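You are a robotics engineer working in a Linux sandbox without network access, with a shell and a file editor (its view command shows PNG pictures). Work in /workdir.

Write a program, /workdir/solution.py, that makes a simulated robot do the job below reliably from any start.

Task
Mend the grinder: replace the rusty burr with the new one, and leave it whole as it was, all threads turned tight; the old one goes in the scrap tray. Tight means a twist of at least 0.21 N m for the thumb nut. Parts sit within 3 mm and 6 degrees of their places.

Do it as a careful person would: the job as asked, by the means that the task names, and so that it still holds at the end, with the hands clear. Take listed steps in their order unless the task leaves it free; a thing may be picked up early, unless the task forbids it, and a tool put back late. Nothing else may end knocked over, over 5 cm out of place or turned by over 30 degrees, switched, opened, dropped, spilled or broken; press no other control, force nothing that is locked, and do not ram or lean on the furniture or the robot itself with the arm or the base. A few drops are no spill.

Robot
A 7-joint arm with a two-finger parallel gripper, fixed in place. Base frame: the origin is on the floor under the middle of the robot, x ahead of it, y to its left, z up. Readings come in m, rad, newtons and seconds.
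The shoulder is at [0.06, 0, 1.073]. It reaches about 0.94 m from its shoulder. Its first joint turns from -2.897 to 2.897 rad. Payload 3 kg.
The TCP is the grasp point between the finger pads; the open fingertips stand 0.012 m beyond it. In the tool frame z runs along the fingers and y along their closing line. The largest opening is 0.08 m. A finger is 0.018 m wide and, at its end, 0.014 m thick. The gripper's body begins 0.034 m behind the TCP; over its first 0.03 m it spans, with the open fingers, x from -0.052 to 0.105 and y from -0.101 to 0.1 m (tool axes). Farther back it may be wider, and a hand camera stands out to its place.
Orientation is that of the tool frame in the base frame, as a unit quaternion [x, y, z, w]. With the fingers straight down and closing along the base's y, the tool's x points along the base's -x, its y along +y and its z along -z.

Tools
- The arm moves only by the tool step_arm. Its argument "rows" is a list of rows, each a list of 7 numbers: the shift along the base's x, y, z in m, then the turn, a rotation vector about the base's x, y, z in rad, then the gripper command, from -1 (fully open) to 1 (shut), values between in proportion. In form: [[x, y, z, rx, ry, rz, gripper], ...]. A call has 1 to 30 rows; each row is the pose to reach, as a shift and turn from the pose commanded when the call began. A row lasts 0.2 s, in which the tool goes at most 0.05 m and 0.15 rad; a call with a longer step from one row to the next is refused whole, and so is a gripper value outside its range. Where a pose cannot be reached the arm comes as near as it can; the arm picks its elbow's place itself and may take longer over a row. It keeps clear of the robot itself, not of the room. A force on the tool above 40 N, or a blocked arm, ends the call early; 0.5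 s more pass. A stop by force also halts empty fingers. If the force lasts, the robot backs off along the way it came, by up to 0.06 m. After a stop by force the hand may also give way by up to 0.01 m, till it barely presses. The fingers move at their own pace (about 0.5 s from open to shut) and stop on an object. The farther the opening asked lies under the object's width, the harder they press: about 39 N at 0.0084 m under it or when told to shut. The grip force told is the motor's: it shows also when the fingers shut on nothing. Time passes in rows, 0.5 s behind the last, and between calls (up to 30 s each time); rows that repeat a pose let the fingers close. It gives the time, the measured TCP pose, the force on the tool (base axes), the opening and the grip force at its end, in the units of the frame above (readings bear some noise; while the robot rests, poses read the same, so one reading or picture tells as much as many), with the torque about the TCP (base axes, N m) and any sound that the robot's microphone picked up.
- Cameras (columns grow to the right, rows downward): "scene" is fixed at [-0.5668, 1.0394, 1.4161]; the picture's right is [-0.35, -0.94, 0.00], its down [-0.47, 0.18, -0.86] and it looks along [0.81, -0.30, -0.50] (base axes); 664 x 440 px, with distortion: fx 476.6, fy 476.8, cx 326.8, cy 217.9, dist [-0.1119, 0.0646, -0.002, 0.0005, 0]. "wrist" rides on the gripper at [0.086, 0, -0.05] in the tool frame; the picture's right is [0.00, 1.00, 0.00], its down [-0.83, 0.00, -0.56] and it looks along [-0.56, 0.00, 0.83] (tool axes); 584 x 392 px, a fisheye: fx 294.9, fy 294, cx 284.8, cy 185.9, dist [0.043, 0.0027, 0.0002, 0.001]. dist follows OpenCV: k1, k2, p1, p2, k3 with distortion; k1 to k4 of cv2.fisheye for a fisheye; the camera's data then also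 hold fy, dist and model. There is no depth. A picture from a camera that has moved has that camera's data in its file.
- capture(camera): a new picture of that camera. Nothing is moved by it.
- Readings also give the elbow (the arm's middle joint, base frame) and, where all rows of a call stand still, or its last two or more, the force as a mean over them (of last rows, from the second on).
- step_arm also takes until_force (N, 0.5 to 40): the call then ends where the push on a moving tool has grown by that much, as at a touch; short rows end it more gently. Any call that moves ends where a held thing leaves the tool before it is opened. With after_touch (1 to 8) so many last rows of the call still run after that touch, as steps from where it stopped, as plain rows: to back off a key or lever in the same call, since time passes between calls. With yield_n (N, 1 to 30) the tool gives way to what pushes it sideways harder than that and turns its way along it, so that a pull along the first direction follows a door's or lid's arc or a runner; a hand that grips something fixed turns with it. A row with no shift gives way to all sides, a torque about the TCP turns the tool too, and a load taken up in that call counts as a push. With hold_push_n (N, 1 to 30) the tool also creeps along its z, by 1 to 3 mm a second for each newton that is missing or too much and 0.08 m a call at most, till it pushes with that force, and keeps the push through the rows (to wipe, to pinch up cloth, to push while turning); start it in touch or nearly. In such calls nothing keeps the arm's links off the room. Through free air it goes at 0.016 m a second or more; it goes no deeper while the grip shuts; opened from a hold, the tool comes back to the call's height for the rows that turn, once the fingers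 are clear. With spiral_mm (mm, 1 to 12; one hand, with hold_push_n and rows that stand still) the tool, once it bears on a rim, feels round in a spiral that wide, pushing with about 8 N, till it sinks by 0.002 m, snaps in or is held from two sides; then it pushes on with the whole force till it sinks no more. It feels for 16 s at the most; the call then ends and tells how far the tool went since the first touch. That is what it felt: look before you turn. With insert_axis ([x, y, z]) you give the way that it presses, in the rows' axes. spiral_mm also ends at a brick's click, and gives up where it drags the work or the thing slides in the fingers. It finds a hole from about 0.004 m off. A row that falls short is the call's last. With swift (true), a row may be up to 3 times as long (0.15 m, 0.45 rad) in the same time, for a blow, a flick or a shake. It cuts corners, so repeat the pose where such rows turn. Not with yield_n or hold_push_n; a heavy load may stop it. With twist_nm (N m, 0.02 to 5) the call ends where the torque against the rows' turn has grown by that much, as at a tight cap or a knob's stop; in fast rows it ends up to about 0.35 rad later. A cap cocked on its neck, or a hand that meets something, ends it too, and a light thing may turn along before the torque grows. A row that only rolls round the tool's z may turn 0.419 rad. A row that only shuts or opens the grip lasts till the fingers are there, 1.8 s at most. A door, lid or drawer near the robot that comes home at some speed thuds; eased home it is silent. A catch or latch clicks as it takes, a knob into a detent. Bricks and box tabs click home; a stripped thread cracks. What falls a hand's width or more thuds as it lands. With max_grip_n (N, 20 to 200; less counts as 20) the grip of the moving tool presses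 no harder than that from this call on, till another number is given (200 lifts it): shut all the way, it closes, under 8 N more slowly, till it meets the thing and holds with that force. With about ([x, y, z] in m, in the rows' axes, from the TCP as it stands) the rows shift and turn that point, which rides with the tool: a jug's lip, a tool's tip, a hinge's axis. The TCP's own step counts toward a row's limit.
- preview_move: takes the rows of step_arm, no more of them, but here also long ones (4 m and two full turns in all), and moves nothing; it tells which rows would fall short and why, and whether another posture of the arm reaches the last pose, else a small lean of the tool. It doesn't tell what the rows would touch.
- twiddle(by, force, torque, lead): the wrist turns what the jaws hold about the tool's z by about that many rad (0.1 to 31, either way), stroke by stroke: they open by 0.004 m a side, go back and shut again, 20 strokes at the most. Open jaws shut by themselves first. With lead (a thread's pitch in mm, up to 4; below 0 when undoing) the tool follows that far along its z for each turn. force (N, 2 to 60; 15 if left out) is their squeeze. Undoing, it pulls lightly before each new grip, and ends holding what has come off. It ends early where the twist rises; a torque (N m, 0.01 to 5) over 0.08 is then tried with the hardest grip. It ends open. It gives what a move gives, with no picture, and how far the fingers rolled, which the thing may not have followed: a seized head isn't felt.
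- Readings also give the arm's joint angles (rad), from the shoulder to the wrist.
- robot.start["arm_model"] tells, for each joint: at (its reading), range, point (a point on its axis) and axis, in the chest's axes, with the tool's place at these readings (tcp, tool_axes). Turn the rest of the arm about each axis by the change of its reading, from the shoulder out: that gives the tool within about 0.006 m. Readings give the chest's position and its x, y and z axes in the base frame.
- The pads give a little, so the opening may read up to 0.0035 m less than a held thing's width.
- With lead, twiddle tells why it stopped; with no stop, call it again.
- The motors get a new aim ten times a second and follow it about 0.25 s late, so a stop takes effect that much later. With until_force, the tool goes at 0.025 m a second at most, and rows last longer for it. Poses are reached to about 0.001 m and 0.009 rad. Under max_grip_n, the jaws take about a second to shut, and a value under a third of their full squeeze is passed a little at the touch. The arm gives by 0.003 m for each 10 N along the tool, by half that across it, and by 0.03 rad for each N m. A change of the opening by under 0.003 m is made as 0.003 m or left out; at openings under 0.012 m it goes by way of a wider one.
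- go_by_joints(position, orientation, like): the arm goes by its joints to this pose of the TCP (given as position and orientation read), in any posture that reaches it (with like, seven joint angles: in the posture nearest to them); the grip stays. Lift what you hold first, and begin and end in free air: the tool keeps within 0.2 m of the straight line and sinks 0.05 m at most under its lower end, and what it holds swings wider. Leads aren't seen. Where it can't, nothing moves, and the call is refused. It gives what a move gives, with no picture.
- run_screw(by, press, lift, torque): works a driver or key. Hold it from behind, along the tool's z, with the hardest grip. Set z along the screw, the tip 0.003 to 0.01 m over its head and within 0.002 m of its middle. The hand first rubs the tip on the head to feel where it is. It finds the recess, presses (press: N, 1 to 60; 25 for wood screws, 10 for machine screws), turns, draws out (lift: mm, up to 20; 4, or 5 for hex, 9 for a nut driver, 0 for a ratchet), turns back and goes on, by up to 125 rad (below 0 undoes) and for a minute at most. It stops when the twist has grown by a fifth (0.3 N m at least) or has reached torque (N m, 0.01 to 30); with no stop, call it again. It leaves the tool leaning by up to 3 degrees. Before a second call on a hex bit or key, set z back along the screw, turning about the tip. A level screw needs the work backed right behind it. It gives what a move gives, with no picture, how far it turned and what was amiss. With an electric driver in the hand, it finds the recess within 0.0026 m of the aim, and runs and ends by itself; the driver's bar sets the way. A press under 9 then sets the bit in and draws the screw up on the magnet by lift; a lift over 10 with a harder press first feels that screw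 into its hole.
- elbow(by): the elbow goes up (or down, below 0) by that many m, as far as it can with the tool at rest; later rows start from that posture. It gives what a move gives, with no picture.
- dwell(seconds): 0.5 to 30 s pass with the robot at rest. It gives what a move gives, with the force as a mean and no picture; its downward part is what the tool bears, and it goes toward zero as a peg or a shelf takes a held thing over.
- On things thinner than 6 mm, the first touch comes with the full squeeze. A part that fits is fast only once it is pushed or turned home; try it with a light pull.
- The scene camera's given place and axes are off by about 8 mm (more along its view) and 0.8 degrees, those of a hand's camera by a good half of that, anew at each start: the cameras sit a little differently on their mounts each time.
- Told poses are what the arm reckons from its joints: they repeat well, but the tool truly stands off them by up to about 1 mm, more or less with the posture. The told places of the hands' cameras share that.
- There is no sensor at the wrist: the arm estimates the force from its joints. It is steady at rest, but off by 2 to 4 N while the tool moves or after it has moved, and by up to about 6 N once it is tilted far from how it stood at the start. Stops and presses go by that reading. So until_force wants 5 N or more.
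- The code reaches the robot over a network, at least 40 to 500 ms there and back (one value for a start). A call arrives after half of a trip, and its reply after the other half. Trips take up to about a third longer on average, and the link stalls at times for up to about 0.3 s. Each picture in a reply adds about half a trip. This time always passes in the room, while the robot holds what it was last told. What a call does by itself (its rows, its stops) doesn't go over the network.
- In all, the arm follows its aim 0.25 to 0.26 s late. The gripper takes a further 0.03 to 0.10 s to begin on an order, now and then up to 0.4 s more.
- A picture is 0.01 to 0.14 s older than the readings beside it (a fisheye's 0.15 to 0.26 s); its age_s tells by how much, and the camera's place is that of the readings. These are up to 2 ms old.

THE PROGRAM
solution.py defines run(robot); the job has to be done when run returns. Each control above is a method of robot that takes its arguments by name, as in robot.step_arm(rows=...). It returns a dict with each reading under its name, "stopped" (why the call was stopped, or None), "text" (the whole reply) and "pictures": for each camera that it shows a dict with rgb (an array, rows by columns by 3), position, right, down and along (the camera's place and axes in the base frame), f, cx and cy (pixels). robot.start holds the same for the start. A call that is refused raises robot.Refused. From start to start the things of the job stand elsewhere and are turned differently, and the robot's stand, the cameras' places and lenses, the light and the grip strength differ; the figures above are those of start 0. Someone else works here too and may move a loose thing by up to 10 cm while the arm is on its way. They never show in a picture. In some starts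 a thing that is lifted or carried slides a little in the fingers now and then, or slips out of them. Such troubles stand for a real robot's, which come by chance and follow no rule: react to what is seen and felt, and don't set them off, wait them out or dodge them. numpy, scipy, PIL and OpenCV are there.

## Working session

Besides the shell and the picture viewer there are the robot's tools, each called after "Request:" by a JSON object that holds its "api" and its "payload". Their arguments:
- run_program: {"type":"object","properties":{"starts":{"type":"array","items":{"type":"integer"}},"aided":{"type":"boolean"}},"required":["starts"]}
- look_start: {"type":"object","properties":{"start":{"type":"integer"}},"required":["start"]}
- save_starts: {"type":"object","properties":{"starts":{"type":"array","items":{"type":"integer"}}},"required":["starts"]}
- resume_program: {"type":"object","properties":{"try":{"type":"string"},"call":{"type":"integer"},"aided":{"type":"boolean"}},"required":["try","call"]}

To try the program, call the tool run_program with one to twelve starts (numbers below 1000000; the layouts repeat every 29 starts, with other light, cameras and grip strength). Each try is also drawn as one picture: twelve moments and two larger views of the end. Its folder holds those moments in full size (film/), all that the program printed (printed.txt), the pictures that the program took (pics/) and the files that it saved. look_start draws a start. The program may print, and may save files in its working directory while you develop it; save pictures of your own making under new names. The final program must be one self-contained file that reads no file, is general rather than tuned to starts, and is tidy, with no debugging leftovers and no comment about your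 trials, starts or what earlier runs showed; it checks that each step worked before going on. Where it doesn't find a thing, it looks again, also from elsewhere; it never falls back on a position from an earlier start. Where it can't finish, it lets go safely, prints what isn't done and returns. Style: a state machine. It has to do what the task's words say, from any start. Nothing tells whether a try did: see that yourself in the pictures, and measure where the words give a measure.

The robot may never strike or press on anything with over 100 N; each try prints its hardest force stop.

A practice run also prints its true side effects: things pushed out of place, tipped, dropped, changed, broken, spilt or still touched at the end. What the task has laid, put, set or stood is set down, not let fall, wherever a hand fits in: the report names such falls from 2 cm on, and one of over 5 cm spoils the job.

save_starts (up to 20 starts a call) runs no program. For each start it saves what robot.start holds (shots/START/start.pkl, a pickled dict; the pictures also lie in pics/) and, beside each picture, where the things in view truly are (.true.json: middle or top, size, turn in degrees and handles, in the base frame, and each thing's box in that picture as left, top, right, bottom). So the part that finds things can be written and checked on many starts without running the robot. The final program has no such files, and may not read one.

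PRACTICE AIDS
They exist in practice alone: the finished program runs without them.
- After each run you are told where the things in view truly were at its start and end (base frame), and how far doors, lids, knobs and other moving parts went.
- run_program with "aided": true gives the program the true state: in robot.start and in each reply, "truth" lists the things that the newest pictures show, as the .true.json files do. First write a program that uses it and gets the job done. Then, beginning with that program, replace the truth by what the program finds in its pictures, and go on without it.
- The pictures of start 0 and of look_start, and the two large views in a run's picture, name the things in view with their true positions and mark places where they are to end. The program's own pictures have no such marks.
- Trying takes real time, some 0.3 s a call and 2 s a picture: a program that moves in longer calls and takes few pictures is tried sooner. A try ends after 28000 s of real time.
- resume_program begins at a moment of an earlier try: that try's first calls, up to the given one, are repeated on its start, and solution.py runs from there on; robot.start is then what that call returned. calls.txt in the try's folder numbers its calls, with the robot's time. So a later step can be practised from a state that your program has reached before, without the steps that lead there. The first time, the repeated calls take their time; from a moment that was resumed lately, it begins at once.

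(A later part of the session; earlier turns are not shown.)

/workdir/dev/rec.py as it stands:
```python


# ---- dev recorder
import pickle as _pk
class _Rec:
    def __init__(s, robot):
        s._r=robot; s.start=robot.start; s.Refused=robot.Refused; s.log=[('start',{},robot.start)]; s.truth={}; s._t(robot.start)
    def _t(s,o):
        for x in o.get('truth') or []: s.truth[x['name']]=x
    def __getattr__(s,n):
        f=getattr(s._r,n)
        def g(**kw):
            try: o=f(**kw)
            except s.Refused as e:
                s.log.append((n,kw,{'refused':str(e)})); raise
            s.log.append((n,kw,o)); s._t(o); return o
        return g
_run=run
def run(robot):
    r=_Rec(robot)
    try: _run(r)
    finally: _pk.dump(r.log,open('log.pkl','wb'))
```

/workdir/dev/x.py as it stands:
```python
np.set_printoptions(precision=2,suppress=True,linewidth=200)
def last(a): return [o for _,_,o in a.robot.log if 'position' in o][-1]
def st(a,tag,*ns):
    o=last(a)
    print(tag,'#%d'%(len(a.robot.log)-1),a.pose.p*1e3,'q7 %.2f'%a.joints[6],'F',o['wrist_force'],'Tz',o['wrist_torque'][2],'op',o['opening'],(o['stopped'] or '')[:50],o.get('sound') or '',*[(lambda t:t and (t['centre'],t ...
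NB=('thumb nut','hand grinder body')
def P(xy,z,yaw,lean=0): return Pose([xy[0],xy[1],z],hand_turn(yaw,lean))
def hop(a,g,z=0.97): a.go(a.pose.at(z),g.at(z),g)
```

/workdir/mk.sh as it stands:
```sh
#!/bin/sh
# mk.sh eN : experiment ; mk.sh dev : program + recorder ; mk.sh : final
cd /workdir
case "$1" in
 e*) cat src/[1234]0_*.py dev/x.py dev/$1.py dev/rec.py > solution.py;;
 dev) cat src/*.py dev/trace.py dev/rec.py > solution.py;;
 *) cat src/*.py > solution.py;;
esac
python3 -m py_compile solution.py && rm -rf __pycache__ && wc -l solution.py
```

```bash
cd /workdir && cat src/30_* src/35_*; grep -h "tight at" runs/04[0-8]*/printed.txt runs/036*/printed.txt | sort | uniq -c
```

```text
# ------------------------------------------------------------------ vision

class Mount:
    """How a camera's true place differs from the told one: shift (3) and turn (3)."""

    def __init__(self):
        self.error = np.zeros(6)


class View:
    """A picture with its camera; hand lists the (shape, pose) pairs that ride in front of it."""

    def __init__(self, picture, mount, hand):
        self.rgb = np.asarray(picture["rgb"])[..., :3].astype(np.float32)
        axes = np.array([picture["right"], picture["down"], picture["along"]], float).T
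        self.told = Pose(picture["position"], Rot.from_matrix(axes))
        self.focal = np.array([picture["f"], picture.get("fy", picture["f"])])
        self.centre = np.array([picture["cx"], picture["cy"]])
        self.dist = np.r_[picture.get("dist", []), np.zeros(5)]
        self.fisheye = picture.get("model") == "fisheye"
        self.mount, self.hand = mount, hand
        soft = cv2.GaussianBlur(self.rgb, (0, 0), 0.7)
        self.dx = cv2.Scharr(soft, cv2.CV_32F, 1, 0) / 32
        self.dy = cv2.Scharr(soft, cv2.CV_32F, 0, 1) / 32
        self.level = cv2.GaussianBlur(self.rgb.mean(2), (0, 0), 2.0)

    def camera(self, change=0.0):
        return self.told.changed(self.mount.error + change)

    def project(self, points, change=0.0):
        q, k = self.camera(change).local(points), self.dist
        if self.fisheye:
            r = np.maximum(np.hypot(q[..., 0], q[..., 1]), 1e-9)
            t = np.arctan2(r, q[..., 2])
            s = t * t
            flat = q[..., :2] * (t * (1 + s * (k[0] + s * (k[1] + s * (k[2] + s * k[3])))) / r)[..., None]
        else:
            depth = np.maximum(q[..., 2], 1e-3)
            x, y = q[..., 0] / depth, q[..., 1] / depth
            s = np.minimum(x * x + y * y, 1.5)
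            gain = 1 + s * (k[0] + s * (k[1] + s * k[4]))
            flat = np.stack([x * gain + 2 * k[2] * x * y + k[3] * (s + 2 * x * x),
                             y * gain + k[2] * (s + 2 * y * y) + 2 * k[3] * x * y], -1)
        return flat * self.focal + self.centre

    def shows(self, pixels, border=4):
        size = np.array(self.rgb.shape[1::-1])
        return ((pixels > border) & (pixels < size - 1 - border)).all(-1)

    def sees(self, point):
        pixel = self.project(point)
        return self.shows(pixel, 25) and self.clear[int(pixel[1]), int(pixel[0])]

    def cover(self, things):
        """The pixels on which the (shape, pose) pairs appear."""
        mask = np.zeros(self.level.shape, np.uint8)
        for shape, pose in things:
            for cloud in shape.solids:
                points = pose(cloud)
                points = points[self.camera().local(points)[:, 2] > 0.015]
                if len(points):
                    cv2.fillConvexPoly(mask, cv2.convexHull(self.project(points).astype(np.int32)), 1)
        return mask > 0

    @cached_property
    def clear(self):
        """The pixels that the hand does not hide."""
        return ~grown(self.cover(self.hand), 14)

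    @cached_property
    def colour(self):
        """Logarithms of red over green, of blue over green and of the brightness."""
        soft = cv2.GaussianBlur(self.rgb, (0, 0), 1.0) + 8
        return np.log(np.dstack([soft[..., 0] / soft[..., 1], soft[..., 2] / soft[..., 1], soft.mean(2)]))

    @cached_property
    def oddity(self):
        """How much each pixel differs from its wider surroundings."""
        around = cv2.medianBlur(self.rgb.astype(np.uint8), 61).astype(np.float32)
        return np.abs(np.log((cv2.GaussianBlur(self.rgb, (0, 0), 1.0) + 15) / (around + 15))).max(2)

    def edge_points(self, shape, pose, others=()):
        """Visible outline points of a shape, with their pixels and normals."""
        camera = self.camera()
        points, tangents = shape.outline(pose.local(camera.p))
        world = pose(points)
        sight = camera.p - world
        far = length(sight)[:, None]
        steps = np.minimum(np.r_[2:70:2, 70:150:5] * MM, far - 0.025)
        rays = world[:, None] + (sight / far)[:, None] * steps[..., None]
        hidden = shape.contains(pose.local(rays), -0.4 * MM).any(1)
        for other, place in [*others, *self.hand]:
            hidden |= other.contains(place.local(rays), 0.8 * MM).any(1)
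        pixels = self.project(world)
        way = self.project(pose(points + tangents * 1e-4)) - pixels
        normals = way[:, ::-1] * [1, -1] / np.maximum(length(way), 1e-9)[:, None]
        keep = ~hidden & self.shows(pixels)
        return points[keep], pixels[keep], normals[keep]

    def contrast(self, pixels, normals):
        """Strength of the edges across the normals; 1 is a faint edge."""
        across = (sample(self.dx, pixels) * normals[..., :1] + sample(self.dy, pixels) * normals[..., 1:])
        return length(across) / (1.5 + 0.035 * sample(self.level, pixels))

    @cached_property
    def edge_maps(self):
        """For each of twelve directions, how surely an edge lies at or beside a pixel."""
        xx, xy, yy = ((a * b).sum(2) for a, b in ((self.dx, self.dx), (self.dx, self.dy), (self.dy, self.dy)))
        maps = []
        for angle in np.arange(12) * np.pi / 12:
            c, s = float(np.cos(angle)), float(np.sin(angle))
            power = np.maximum(c * c * xx + 2 * c * s * xy + s * s * yy, 0)
            strength = np.sqrt(power) / (1.5 + 0.035 * self.level)
            sure = np.clip((strength - 0.6) / (strength + 0.8), 0, 1) * (power / (xx + yy + 1e-3)) ** 4
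            sure = 0.3 * sure + 0.7 * cv2.dilate(sure, np.ones((3, 3), np.uint8))
            sure[[0, -1]] = sure[:, [0, -1]] = 0
            maps.append(sure * 255)
        return np.array(maps, np.uint8)

    def nearest_edges(self, pixels, normals, reach):
        """Offset and strength of the best edge along each normal."""
        offsets = np.arange(-reach - 1, reach + 1.01, 0.5)
        profile = self.contrast(pixels[:, None] + normals[:, None] * offsets[:, None], normals[:, None])
        left, mid, right = profile[:, :-4], profile[:, 2:-2], profile[:, 4:]
        peak = (mid >= profile[:, 1:-3]) & (mid > profile[:, 3:-1])
        worth = peak * np.sqrt(mid) * np.exp(-0.7 * (offsets[2:-2] / reach) ** 2)
        rows, best = np.arange(len(pixels)), worth.argmax(1)
        a, b, c = left[rows, best], mid[rows, best], right[rows, best]
        fine = np.clip(0.5 * (c - a) / np.maximum(2 * b - a - c, 1e-6), -0.6, 0.6)
        return offsets[2:-2][best] + fine, b * peak[rows, best]


def sample(image, pixels):
    grid = np.clip(pixels, -9, 9999).astype(np.float32)
    return cv2.remap(image, grid[..., 0], grid[..., 1], cv2.INTER_LINEAR, borderMode=cv2.BORDER_REPLICATE)


def grown(image, radius):
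    disc = cv2.getStructuringElement(cv2.MORPH_ELLIPSE, (2 * radius + 1, 2 * radius + 1))
    return cv2.dilate(image.astype(np.float32), disc).astype(image.dtype)


def shrunk(mask, radius):
    return ~grown(~mask, radius)


def nearest_views(views, point, count):
    return sorted((view for view in views if view.sees(point)), key=lambda view: length(view.told.p - point))[:count]


def search(views, shape, guesses, span, others=(), keep=1):
    """Slide each guess sideways by up to span; give the best (score, pose) pairs."""
    found = []
    for guess in guesses:
        step = 2.0 * min(length(v.camera().p - guess.p) / v.focal[0] for v in views)
        ticks = np.arange(-int(span / step), int(span / step) + 1) * step
        shifts = np.stack(np.meshgrid(ticks, ticks), -1).reshape(-1, 2).astype(np.float32)
        total, count = np.zeros(len(shifts)), 8
        for view in views:
            points, pixels, normals = view.edge_points(shape, guess, others)
            slope = np.array([view.project(guess(points) + d) - view.project(guess(points) - d)
                              for d in np.eye(3)[:2] * 5 * MM], np.float32) / (10 * MM)
            rows, columns = view.level.shape
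            u = np.clip(shifts @ slope[..., 0] + (pixels[:, 0] + 0.5), 0, columns - 1).astype(int)
            v = np.clip(shifts @ slope[..., 1] + (pixels[:, 1] + 0.5), 0, rows - 1).astype(int)
            way = np.round(np.arctan2(normals[:, 1], normals[:, 0]) * 12 / np.pi).astype(int) % 12
            total += view.edge_maps[way, v, u].sum(1) / 255
            count += len(points)
        found.append((total.max() / count, guess.moved([*shifts[total.argmax()], 0])))
    return sorted(found, key=lambda pair: -pair[0])[:keep]


def match_edges(view, shape, pose, reach, others=()):
    """Pair outline points with edges: (points, pixels, normals, weights, offsets)."""
    points, pixels, normals = view.edge_points(shape, pose, others)
    if len(points) == 0:
        return points, pixels, normals, np.zeros(0), np.zeros(0)
    offsets, strength = view.nearest_edges(pixels, normals, reach)
    return points, pixels + normals * offsets[:, None], normals, np.clip((strength - 0.6) / 0.9, 0, 1), offsets


def adjust(views, matches, base, state, slack, scale, pivot=0 * UP):
    """Robust least squares over a pose's change (6) and the camera mount's (6)."""
    def misses(x):
        pose = base.changed(x, pivot)
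        return np.concatenate([((view.project(pose(m[0]), x[6:]) - m[1]) * m[2]).sum(1)
                               for view, m in zip(views, matches)])

    free = np.flatnonzero(slack)
    trust = np.concatenate([m[3] for m in matches])
    miss = misses(state)
    slopes = np.array([misses(state + 1e-5 * np.eye(12)[i]) - miss for i in free]).T / 1e-5 * slack[free]
    step = np.zeros(len(free))
    for width in (3 * scale, 2 * scale, scale, scale, scale):
        weight = 2 * trust / (1 + ((miss + slopes @ step) / width) ** 2) ** 2
        step = -np.linalg.solve(slopes.T * weight @ slopes + np.eye(len(free)),
                                slopes.T @ (weight * miss) + state[free] / slack[free])
    state = state.copy()
    state[free] += step * slack[free]
    return state


def agreement(matches):
    """The share of the outline that lies on edges; a short outline counts for less."""
    return sum((m[3] * (np.abs(m[4]) < 0.9)).sum() for m in matches) / sum(len(m[3]) + 12 for m in matches)


def refine(views, shape, guess, slack, others=(), pivot=None, reaches=(4, 2.5, 1.5, 1.5)):
    """Fit a pose to the edges; slack is how far each of its six numbers may go.  Gives (agreement, pose)."""
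    state, pose, slack = np.zeros(12), guess, np.r_[slack, np.zeros(6)]
    pivot = shape.middle if pivot is None else pivot
    for reach in reaches:
        matches = [match_edges(view, shape, pose, reach, others) for view in views]
        state = adjust(views, matches, guess, state, slack, reach / 2, pivot)
        pose = guess.changed(state, pivot)
    return agreement([match_edges(view, shape, pose, 1.5, others) for view in views]), pose


def best_fit(fits):
    return max([(0.0, None), *fits], key=lambda pair: pair[0])


def locate(views, shape, guesses, span, slack, others=(), keep=2):
    """Search round the guesses and refine: gives (agreement, pose)."""
    found = search(views, shape, guesses, span, others, keep) if views else []
    return best_fit(refine(views, shape, pose, slack, others) for _, pose in found)


def calibrate(views, shape, guess, height_slack):
    """Find the camera's mount and a standing thing's pose together; gives (agreement, pose)."""
    mount, matches = views[0].mount, []
    for view in views:
        guesses = [guess.raised(dz * MM) for dz in range(-15, 16, 3)]
        _, pose = locate([view], shape, guesses, 30 * MM, leeway(9, 9, 1, 5))
        matches.append(match_edges(view, shape, pose, 1.5))
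    slack = np.r_[leeway(20, height_slack / MM, 0, 9), leeway(8, 8, 1, 1)]
    state, mount.error = np.zeros(12), np.zeros(6)
    for scale in (20, 6, 3):
        state = adjust(views, matches, guess, state, slack, scale)
    mount.error, pose = state[6:], guess.changed(state)
    return np.median([agreement([match_edges(view, shape, pose, 1.5)]) for view in views]), pose


def leeway(sideways, upward, tilt, yaw):
    """The slack of a fit, from mm and degrees."""
    return np.array([sideways * MM, sideways * MM, upward * MM, tilt * DEG, tilt * DEG, yaw * DEG])


def spun(pose, angles):
    """The pose turned about its own axis by each of these degrees."""
    return [pose * Pose(r=spin(angle * DEG)) for angle in angles]


# ------------------------------------------------------------------- table

CELL = 0.005
CELLS = 440
TICKS = (np.arange(CELLS) - CELLS / 2) * CELL
GRID = np.stack(np.meshgrid(TICKS, TICKS, [0.0]), -1)[:, :, 0]


def cells_of(points):
    return np.clip(np.round(points[..., :2] / CELL + CELLS / 2), 0, CELLS - 1).astype(np.int32)


def read_map(chart, points):
    cells = cells_of(points)
    return chart[cells[..., 1], cells[..., 0]]


def largest_patch(mask):
    labels, count = ndimage.label(mask)
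    return labels == np.bincount(labels.ravel())[1:].argmax() + 1 if count else mask


def summits(chart, least, count):
    """The places of a map's highest local maxima."""
    peak = (chart >= grown(chart, 5)) & (chart > least)
    return list(GRID[peak][np.argsort(-chart[peak])[:count]])


def filled_hull(cells):
    return cv2.fillConvexPoly(np.zeros((CELLS, CELLS), np.uint8), cv2.convexHull(cells), 1) > 0


class Table:
    """Maps of the table top, laid out from pictures."""

    def __init__(self, views, level):
        self.level = level
        pixels = np.vstack([view.colour[view.clear][::7] for view in views])
        grey = (length(pixels[:, :2]) < 0.3) & (np.abs(pixels[:, 2] - 4.8) < 0.55)
        if grey.sum() < 500:
            raise Trouble("the table is not in sight")
        self.colour = np.median(pixels[grey], 0)
        self.bare = self.laid(views, [self.shows(view, is_bare) for view in views], 0.0) > 0.3
        self.top = filled_hull(cells_of(GRID[grown(largest_patch(shrunk(self.bare, 4)), 3)]))
        covered = self.laid(views, [~self.shows(view, is_bare) for view in views], 0.0) > 0.7
        self.clutter = grown(shrunk(grown(covered & shrunk(self.top, 3), 2), 7), 5)

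    def shows(self, view, test):
        """Apply a test to each pixel's colour, taken relative to the table's."""
        return test(*np.moveaxis(view.colour - self.colour, 2, 0))

    def laid(self, views, images, height, hidden=()):
        """The mean of the images, projected on a plane at that height over the top."""
        total, weight = np.zeros((CELLS, CELLS)), np.full((CELLS, CELLS), 1e-3)
        plane = GRID + UP * (self.level + height)
        for view, image in zip(views, images):
            pixels = view.project(plane)
            clear = view.clear & ~grown(view.cover(hidden), 3)
            share = view.shows(pixels) * sample(clear.astype(np.float32), pixels) / length(plane - view.camera().p) ** 3
            total += share * sample(image.astype(np.float32), pixels)
            weight += share
        return (total / weight).astype(np.float32)

    def dark_places(self, views):
        """Where something as dark and as big as the grinder stands."""
        dark = self.laid(views, [self.shows(view, is_dark) for view in views], 0.05)
        return summits(cv2.GaussianBlur(dark * self.top, (0, 0), 6), 0.15, 4)

    def oblong(self, views, test, height):
        """The pose of the largest patch whose colour passes the test; x runs along its longer side."""
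        chart = self.laid(views, [self.shows(view, test) for view in views], height)
        patch = largest_patch(shrunk((chart > 0.45) & self.top, 2))
        if patch.sum() < 40:
            return None
        corners = cv2.boxPoints(cv2.minAreaRect(GRID[patch][:, :2].astype(np.float32)))
        side = max(corners[1] - corners[0], corners[2] - corners[1], key=length)
        return Pose([*corners.mean(0), self.level], spin(np.arctan2(side[1], side[0])))

    def odd_places(self, views, known, count):
        """Where small things lie that are none of the known (shape, pose) pairs."""
        images = [np.clip(view.oddity - 0.2, 0, 1.2) ** 2 * ~(self.shows(view, is_bare) | self.shows(view, is_wood)
                                                               | self.shows(view, is_red)) for view in views]
        within = shrunk(self.top, 2) & (length((GRID - SHOULDER)[..., :2]) < 0.88)
        return summits(cv2.GaussianBlur(self.laid(views, images, 0.028, known) * within, (0, 0), 1.4), 0.004, count)


def is_bare(red, blue, light):
    return (np.hypot(red, blue) < 0.15) & (light > -0.4) & (light < 0.45)


def is_dark(red, _, light):
    return (light < -0.4) & (red < 0.6)


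def is_red(red, blue, _):
    return (red > 0.88) & (blue > -0.45)


def is_wood(red, blue, light):
    return (red > 0.05) & (red < 0.55) & (blue < -0.2) & (blue > -0.75) & (light > -0.15)


def is_brass(red, blue, _):
    return (red > 0.1) & (blue < -0.7)


def is_rust(red, blue, _):
    return (red > 0.4) & (red < 0.95) & (blue < -0.15) & (blue > -0.65)


def is_steel(red, blue, _):
    return (red < 0.45) & (blue > -0.7)

      1 the thumb nut is tight at 0.29 N m
      2 the thumb nut is tight at 0.34 N m
      1 the thumb nut is tight at 0.35 N m
      2 the thumb nut is tight at 0.36 N m
      1 the thumb nut is tight at 0.38 N m
      1 the thumb nut is tight at 0.39 N m
      3 the thumb nut is tight at 0.40 N m
      2 the thumb nut is tight at 0.42 N m
      2 the thumb nut is tight at 0.45 N m
      1 the thumb nut is tight at 0.47 N m
      1 the thumb nut is tight at 0.52 N m
```

```bash
cd /workdir; ls runs/048_start96; cat runs/048_start96/printed.txt; grep -n -i "tighten\|twist" runs/048_start96/trace.txt | head -20; cat dev/sum.py; cat dev/lg.py
```

```text
calls.txt
film
film.png
log.pkl
pics
printed.txt
solution.py
trace.txt
the thumb nut is tight at 0.29 N m
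the grinder is mended, and the rusty burr is in the scrap tray
90:#345 nut_twist 0.01
92:#357 nut_twist 0.03
94:#369 nut_twist -0.04
96:#385 nut_twist -0.03
98:#408 nut_twist 0.29
99:#409 tighten == done t 794
import sys,glob,re,pickle,numpy as np
for run in sorted(glob.glob('/workdir/runs/%s*'%sys.argv[1])):
    T=open(run+'/trace.txt').read().splitlines(); m={}
    for l in T:
        w=l.split()
        if 'TROUBLE' in l or ' False' in l and w[1]!='inspect_seat': continue
        f=re.search(r' (\d\.\d\d)( |$)',l)
        if f and w[1] in('survey','calibrate','follow_body','follow_part','follow_hold','follow_tray','examine','inspect_seat'): m.setdefault(w[1],[]).append(float(f.group(1)))
    L=pickle.load(open(run+'/log.pkl','rb')); tr={}; t0={}
    for _,_,o in L:
        for x in o.get('truth') or []: tr[x['name']]=x; t0.setdefault(x['name'],x)
    print('==',run.split('/')[-1],len(L),' '.join('%s %.2f'%(k.replace('follow_',''),min(v)) for k,v in m.items()),'| feel',sum('feel_for' in l for l in T),'regain',[l.split()[0] for l in T if 'regain' in l],'parks',sum(' parking' in l for l in T))
    for l in T:
        if re.search(r'TROUBLE|amiss True|inspect_seat.* False \d|give_up',l): print('  ',l[:130])
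    print('   twist',[l.split()[2] for l in T if ' nut_twist' in l],'skew',[(l.split()[2],l.split('true')[1]) for l in T if 'crank_skew' in l and 'true' in l],'top',[l.split()[2] for l in T if 'feel_nut_top' in l])
    for i,(n,k,o) in enumerate(L):
        if o.get('sound') or 'leant' in o.get('text',''): print('   #%d'%i,o.get('sound'),'leant' in o['text'])
        if 'refused' in o: print('   #%d refused'%i,o['refused'][:100])
    if tr:
        b=tr['hand grinder body']; print('   end',*['%s %s t%s'%(n.split()[0],np.round((np.array(tr[n]['centre'])-b['centre'])*1e3).astype(int),tr[n]['tilt']) for n in('new burr','ring burr','bean hopper','thumb nut')],'crank t',tr['grinder crank']['tilt'],'body moved',np.round((np.array(b['centre'])-t0['hand grinder body']['centre'])*1e3))
import sys,pickle,glob,numpy as np
run=sorted(glob.glob(f'/workdir/runs/{sys.argv[1]}'))[0]
L=pickle.load(open(run+'/log.pkl','rb'))
a,b=int(sys.argv[2]),int(sys.argv[3]); names=sys.argv[4:]; prev=None
def s(v,k=1,d=0): return ' '.join('%.*f'%(d,x*k) for x in v)
for i,(n,kw,o) in list(enumerate(L))[a:b]:
    k=' '.join(f'{x[:5]}={round(y,2) if isinstance(y,float) else y}' for x,y in kw.items() if x not in('rows','camera','insert_axis'))
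    if 'rows' in kw: r=kw['rows'][-1]; k+=' n%d [%s|%s|%.0f]'%(len(kw['rows']),s(r[:3],1e3),s(r[3:6],57.3),(1-r[6])*40)
    t=' '.join('<%s y%.0f t%s>'%(s(t['centre'],1e3),t['yaw'],t['tilt']) for x in names for t in o.get('truth',[]) if x in t['name'] and 'centre' in t)
    t,prev=(t if t!=prev else ''),t
    if 'position' in o: print(i,n[:5].replace('step_',''),k,'>',s(o['position'],1e3,1),'F',s(o['wrist_force']),'Tz',o['wrist_torque'][2],'op %.1f'%(o['opening']*1e3),(o['stopped'] or '')[:60],o.get('sound',''),t)
    elif 'refused' in o: print(i,n,o)
    else: print(i,n[:3],t)
```

```bash
cd /workdir && python3 dev/lg.py 048_start96 384 412; python3 dev/lg.py 048_start97 0 1000 | grep -n "twist" | tail -3; python3 dev/sum.py 048
```

```text
384   n1 [0 0 0|0 -0 -9|16] > 708.0 42.7 905.2 F 0 -0 -1 Tz 0.22 op 27.0   
385   n2 [0 0 0|0 0 0|46] > 707.9 42.7 905.1 F -1 -1 -1 Tz 0.25 op 46.0   
386   n2 [0 0 0|0 0 0|38] > 707.9 42.7 905.1 F -1 -1 -1 Tz 0.23 op 38.2   
387   n11 [0 0 1|-4 6 236|38] > 708.3 42.5 905.7 F -1 1 0 Tz 0.0 op 38.2   
388   n2 [0 0 0|0 0 0|16] > 707.9 42.6 905.7 F -0 0 -0 Tz 0.08 op 27.3   
389  twist=0.25 n29 [-0 -0 -0|4 -6 -180|16] > 707.9 42.6 905.0 F -1 -1 -0 Tz 0.08 op 27.3   
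390   n2 [0 0 0|0 0 0|38] > 707.9 42.6 905.0 F -1 -1 -0 Tz 0.1 op 38.2   
391   n8 [0 0 0|-4 7 179|38] > 708.0 42.4 906.0 F -0 -0 -2 Tz 0.04 op 38.2   
392   n2 [0 0 0|0 0 0|16] > 707.9 42.8 905.8 F -1 -1 -3 Tz 0.06 op 27.3   
393  twist=0.25 n29 [-0 -0 -0|3 -6 -180|16] > 707.9 42.7 905.5 F -2 -1 1 Tz 0.01 op 27.0   
394   n2 [0 0 0|0 0 0|38] > 707.7 42.8 904.8 F -0 -0 -1 Tz 0.05 op 38.0   
395   n8 [-0 -0 -0|-4 5 180|38] > 707.2 43.1 905.4 F -0 -2 -0 Tz 0.24 op 38.0   
396   n2 [0 0 0|0 0 0|16] > 707.3 42.9 905.3 F -0 -1 -0 Tz 0.17 op 27.0   
397  twist=0.25 n29 [-0 -0 -0|4 -4 -180|16] > 708.3 42.5 904.8 F 2 -1 0 Tz 0.01 op 26.8   
398   n2 [0 0 0|0 0 0|38] > 708.1 42.2 904.3 F -2 0 -0 Tz 0.11 op 37.7   
399   n8 [-0 -0 -0|-3 3 180|38] > 707.8 43.0 904.7 F -2 -0 -2 Tz 0.1 op 37.7   
400   n2 [0 0 0|0 0 0|16] > 707.6 42.7 904.2 F 0 -0 -1 Tz 0.03 op 26.8   
401  twist=0.25 n29 [-0 -0 -0|3 -3 -180|16] > 708.1 42.6 903.7 F 0 -1 -2 Tz 0.2 op 26.8   
402   n2 [0 0 0|0 0 0|38] > 708.1 42.8 903.4 F 0 -0 -2 Tz 0.22 op 37.7   
403   n8 [0 0 1|-3 3 180|38] > 708.4 43.2 904.0 F 0 -0 -1 Tz 0.03 op 37.7   
404   n2 [0 0 0|0 0 0|16] > 707.8 42.6 904.6 F -0 -0 0 Tz 0.06 op 26.8   
405  twist=0.25 n29 [-0 -0 -0|3 -3 -180|16] > 707.9 42.6 904.2 F 1 0 -1 Tz 0.0 op 26.8 stopped in row 15: the torque grew by the amount asked; the   
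406   n1 [0 0 0|0 -0 -9|16] > 707.9 42.6 904.2 F -1 -2 -1 Tz 0.35 op 26.8   
407   n1 [0 0 0|0 -0 -9|16] > 707.9 42.6 904.2 F 0 -0 -1 Tz 0.41 op 26.8   
408   n2 [0 0 0|0 0 0|46] > 707.9 42.6 904.1 F 0 0 -1 Tz 0.12 op 45.8   
409  until=11 n5 [0 0 43|0 0 0|46] > 708.0 42.4 946.9 F -0 0 -2 Tz -0.11 op 45.8   
410   n2 [0 0 0|0 0 0|80] > 708.0 42.4 946.8 F -0 0 -2 Tz -0.11 op 79.8   
411   n7 [15 -23 0|1 0 33|80] > 722.6 19.6 947.0 F -1 0 -1 Tz 0.09 op 79.8   
375:374  twist=0.25 n29 [-0 -0 -0|0 0 -180|16] > 385.8 455.8 904.8 F -4 -1 2 Tz -0.02 op 26.9   
379:378  twist=0.25 n29 [-0 -0 -0|0 -1 -180|16] > 385.6 455.8 904.4 F -2 -3 2 Tz -0.06 op 26.9   
383:382  twist=0.25 n29 [-0 -0 -0|0 -3 -180|16] > 387.0 456.5 903.6 F -2 -0 -1 Tz -0.17 op 26.9 stopped in row 3: the torque grew by the amount asked; the c  
== 048_start100 418 survey 0.70 calibrate 0.69 examine 0.68 body 0.54 hold 0.64 part 0.51 tray 0.77 inspect_seat 0.59 | feel 1 regain [] parks 4
   twist ['-0.04', '0.39'] skew [('-1.6', ' [-63.0, -65.0]')] top ['0.9074', '0.9071']
   end new [-1  0  9] t0 ring [-1  1 10] t0 bean [-1  1 42] t0 thumb [ 0  0 88] t0 crank t 0 body moved [0. 0. 0.]
== 048_start101 413 survey 0.73 calibrate 0.76 examine 0.66 body 0.60 hold 0.59 part 0.54 tray 0.63 inspect_seat 0.61 | feel 0 regain [] parks 4
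   twist ['0.00', '0.40'] skew [('-1.1', ' [-85.0, -85.0]')] top ['0.9077', '0.9078']
   end new [0 1 9] t0 ring [ 0  0 10] t0 bean [ 0  1 42] t0 thumb [ 0  0 88] t0 crank t 0 body moved [0. 1. 0.]
== 048_start102 427 survey 0.81 calibrate 0.75 examine 0.70 body 0.56 hold 0.55 part 0.55 tray 0.64 inspect_seat 0.64 | feel 1 regain [] parks 4
   #290 pick_up TROUBLE the crank is not where it was 0.10
   twist ['0.42'] skew [('-0.7', ' [-5.0, -6.0]')] top ['0.9074', '0.9072']
   end new [1 0 9] t0 ring [ 0  0 10] t0 bean [ 0  0 42] t0 thumb [ 0  0 88] t0 crank t 0 body moved [-1.  0.  0.]
== 048_start103 408 survey 0.75 calibrate 0.74 examine 0.72 body 0.56 hold 0.69 part 0.52 tray 0.57 inspect_seat 0.58 | feel 2 regain [] parks 4
   twist ['0.00', '0.36'] skew [('-0.4', ' [-98.0, -99.0]')] top ['0.9064', '0.9064']
   end new [1 0 9] t0 ring [ 1  0 10] t0 bean [ 1  0 42] t0 thumb [ 0  0 88] t0 crank t 0 body moved [0. 1. 0.]
== 048_start104 408 survey 0.81 calibrate 0.75 examine 0.71 body 0.55 hold 0.60 part 0.49 tray 0.61 inspect_seat 0.64 | feel 1 regain [] parks 4
   twist ['0.35'] skew [('-0.2', ' [-31.0, -32.0]')] top ['0.9067', '0.9068']
   end new [0 1 9] t0 ring [ 0  1 10] t0 bean [ 0  1 42] t0 thumb [ 0  0 88] t0 crank t 0 body moved [-1.  0.  0.]
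== 048_start105 541 survey 0.75 calibrate 0.72 examine 0.12 body 0.61 hold 0.60 part 0.58 tray 0.58 inspect_seat 0.64 | feel 0 regain [] parks 5
   #265 pick_up TROUBLE the jaws did not close on the hopper 0.82
   twist ['-0.03', '-0.05', '0.02', '0.02', '-0.02', '0.02', '-0.01', '-0.10', '-0.09', '0.40'] skew [('0.1', ' [-77.0, -78.0]')] top ['0.9068', '0.9067']
   end new [1 0 9] t0 ring [ 0  0 10] t0 bean [ 0  1 42] t0 thumb [ 0  0 88] t0 crank t 0 body moved [0. 0. 0.]
== 048_start96 430 survey 0.79 calibrate 0.78 examine 0.74 body 0.57 hold 0.68 part 0.58 tray 0.62 inspect_seat 0.63 | feel 1 regain [] parks 4
   twist ['0.01', '0.03', '-0.04', '-0.03', '0.29'] skew [('-1.0', ' [-46.0, -46.0]')] top ['0.9069', '0.9068']
   end new [0 0 9] t0 ring [-1  1 10] t0 bean [ 0  0 42] t0 thumb [ 0  0 88] t0 crank t 0 body moved [0. 1. 0.]
== 048_start97 409 survey 0.82 calibrate 0.75 examine 0.66 body 0.52 hold 0.67 part 0.55 tray 0.56 inspect_seat 0.57 | feel 0 regain [] parks 4
   twist ['0.40'] skew [('-1.5', ' [-9.0, -10.0]')] top ['0.9071', '0.9069']
   end new [1 0 9] t0 ring [ 1  0 10] t0 bean [ 0  0 42] t0 thumb [ 0  0 88] t0 crank t 0 body moved [-1.  2.  0.]
== 048_start98 479 survey 0.63 calibrate 0.67 examine 0.17 body 0.45 hold 0.60 part 0.51 tray 0.71 inspect_seat 0.56 | feel 1 regain ['#256'] parks 4
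   #221 pick_up TROUBLE the new burr is not where it was 0.01
   twist ['-0.10', '-0.04', '0.05', '0.34'] skew [('-1.9', ' [-57.0, -58.0]')] top ['0.9074', '0.9072']
   end new [0 0 9] t0 ring [ 0 -1 10] t0 bean [ 0  0 42] t0 thumb [ 0  0 88] t0 crank t 0 body moved [-1.  1.  0.]
== 048_start99 409 survey 0.67 calibrate 0.71 examine 0.64 body 0.52 hold 0.60 part 0.50 tray 0.64 inspect_seat 0.56 | feel 1 regain [] parks 4
   twist ['0.47'] skew [('-1.0', ' [-6.0, -7.0]')] top ['0.9066', '0.9066']
   end new [0 1 9] t0 ring [-1  1 10] t0 bean [ 0  1 42] t0 thumb [ 0  0 88] t0 crank t 0 body moved [ 0. -1.  0.]
```

```bash
cd /workdir && cat dev/ed.py && python3 - <<'E'
import sys; sys.path.insert(0,'dev')
from ed import *
import inspect
E
./mk.sh; awk 'length>120{print FILENAME": "FNR": "length": "$0}' src/*.py; python3 - <<'E'
import ast,re,collections
s=open('/workdir/solution.py').read(); t=ast.parse(s)
names=collections.Counter(re.findall(r'[A-Za-z_]\w*',s))
for n in ast.walk(t):
    if isinstance(n,(ast.FunctionDef,ast.ClassDef)) and names[n.name]<2: print('unused def',n.name)
    if isinstance(n,ast.Name) and isinstance(n.ctx,ast.Store) and names[n.id]<2: print('unused',n.id)
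    if isinstance(n,ast.Attribute) and isinstance(n.ctx,ast.Store) and names[n.attr]<2: print('unused attr',n.attr)
for f in ast.walk(t):
    if isinstance(f,ast.FunctionDef):
        st={n.id for n in ast.walk(f) if isinstance(n,ast.Name) and isinstance(n.ctx,ast.Store)}|{a.arg for a in f.args.args}
        ld={n.id for n in ast.walk(f) if isinstance(n,ast.Name) and isinstance(n.ctx,ast.Load)}
        u=st-ld-{'_','self'}
        if u: print(f.name,u)
E
```

```text
def sub(f,a,b):
    f='/workdir/'+f; s=open(f).read(); assert s.count(a)==1,(f,a,s.count(a)); open(f,'w').write(s.replace(a,b))
def between(f,a,b,new):
    f='/workdir/'+f; s=open(f).read(); i=s.index(a); j=s.index(b,i+1) if b else len(s); open(f,'w').write(s[:i]+new+s[j:])
1931 solution.py
src/25_things.py: 25: 122: PERCHES = ([(x, y, 0.082) for x in (-0.03, 0.03) for y in (-0.03, 0.03)]    # where a part may come to rest on the grinder
src/40_arm.py: 164: 126:         if rise > MM and self.rows([[*way * rise * min(k / count, 1), 0, 0, 0] for k in range(1, count + 2)], until_force=11):
src/50_bench.py: 18: 125:         return [Pose(pose(self.point), Rot.from_euler("ZX", [azimuth(way) - np.pi / 2, np.arctan2(way[2], length(way[:2]))]))
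src/50_bench.py: 33: 125:     return [Handle(np.array([x, 0, z]) * MM, heading(turn * DEG), width * MM) for z in heights for turn in range(0, 180, 15)]
src/50_bench.py: 193: 128:         return (in_hand.axis @ usual_hold(part).axis > np.cos(5 * DEG) and length(in_hand(UP * part.hold) - GRIP_POINT) < 5 * MM
src/50_bench.py: 199: 123:         tools = [(abs(lean), gripping(knob, self.body.yaw + turn, lean)) for turn in (0, np.pi) for lean in (0, -0.4, 0.4)]
src/50_bench.py: 266: 132:                 tools = [(extra + strain(pose) + crowding(pose, gape, reliefs), tool) for (extra, tool), pose in zip(tools, tipped)]
src/50_bench.py: 293: 123:         need = [tool.p[2] + max(intrusion(chart, tool(skin)), intrusion(chart, forearm_skin(tool)) + 0.02) for tool in way]
src/50_bench.py: 363: 130:     return not any(hand.contains(backed_off(grip.tool, height).local(skin), 2 * MM).any() for height in np.arange(0, 0.05, 0.012))
src/60_skills.py: 13: 121:         fallen = [turn for pitch, roll in ((3, 73), (-4, 110), (-12, 155)) for turn in tipped([pitch], (-roll, roll), 5)]
src/60_skills.py: 18: 123:     return tipped([0], step=360) + tipped([22], step=45), tipped([90]) + inverted, tipped((45, 68, 112, 135, 158), step=24)
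src/60_skills.py: 122: 122:         fits = [locate([view], part.shape, guesses, 0.02 + part.shape.middle[0], leeway(10, 4, 12, 10)) for view in views]
src/60_skills.py: 123: 130:         return np.mean([fit + 0.3 * self.looks_like(part, pose, [view]) for view, (fit, pose) in zip(views, fits) if pose] or [0])
src/60_skills.py: 141: 132:             guesses = [Pose(at_height(place - turn.apply(part.shape.middle), level - turn.apply(part.shape.skin)[:, 2].min()), turn)
src/60_skills.py: 144: 130:                 fit, pose = refine(views, part.shape, guess, leeway(5, 5, 12, 12), bench.things(), reaches=(6, 4, 3, 2, 1.5, 1.5))
src/60_skills.py: 156: 124:             upright_fit, upright = refine(views, part.shape, bench.standing(part, pose), leeway(4, 0, 0, 5), bench.things())
src/60_skills.py: 159: 121:         return np.mean([refine([view], part.shape, pose, leeway(1, 1, 0, 0), bench.things())[0] for view in views]), pose
unused def __call__
unused def __mul__
unused def choose
unused def unscrew
unused def take_off
unused def tip_out
unused def pick_up
unused def straighten
unused def finish
unused def give_up
```

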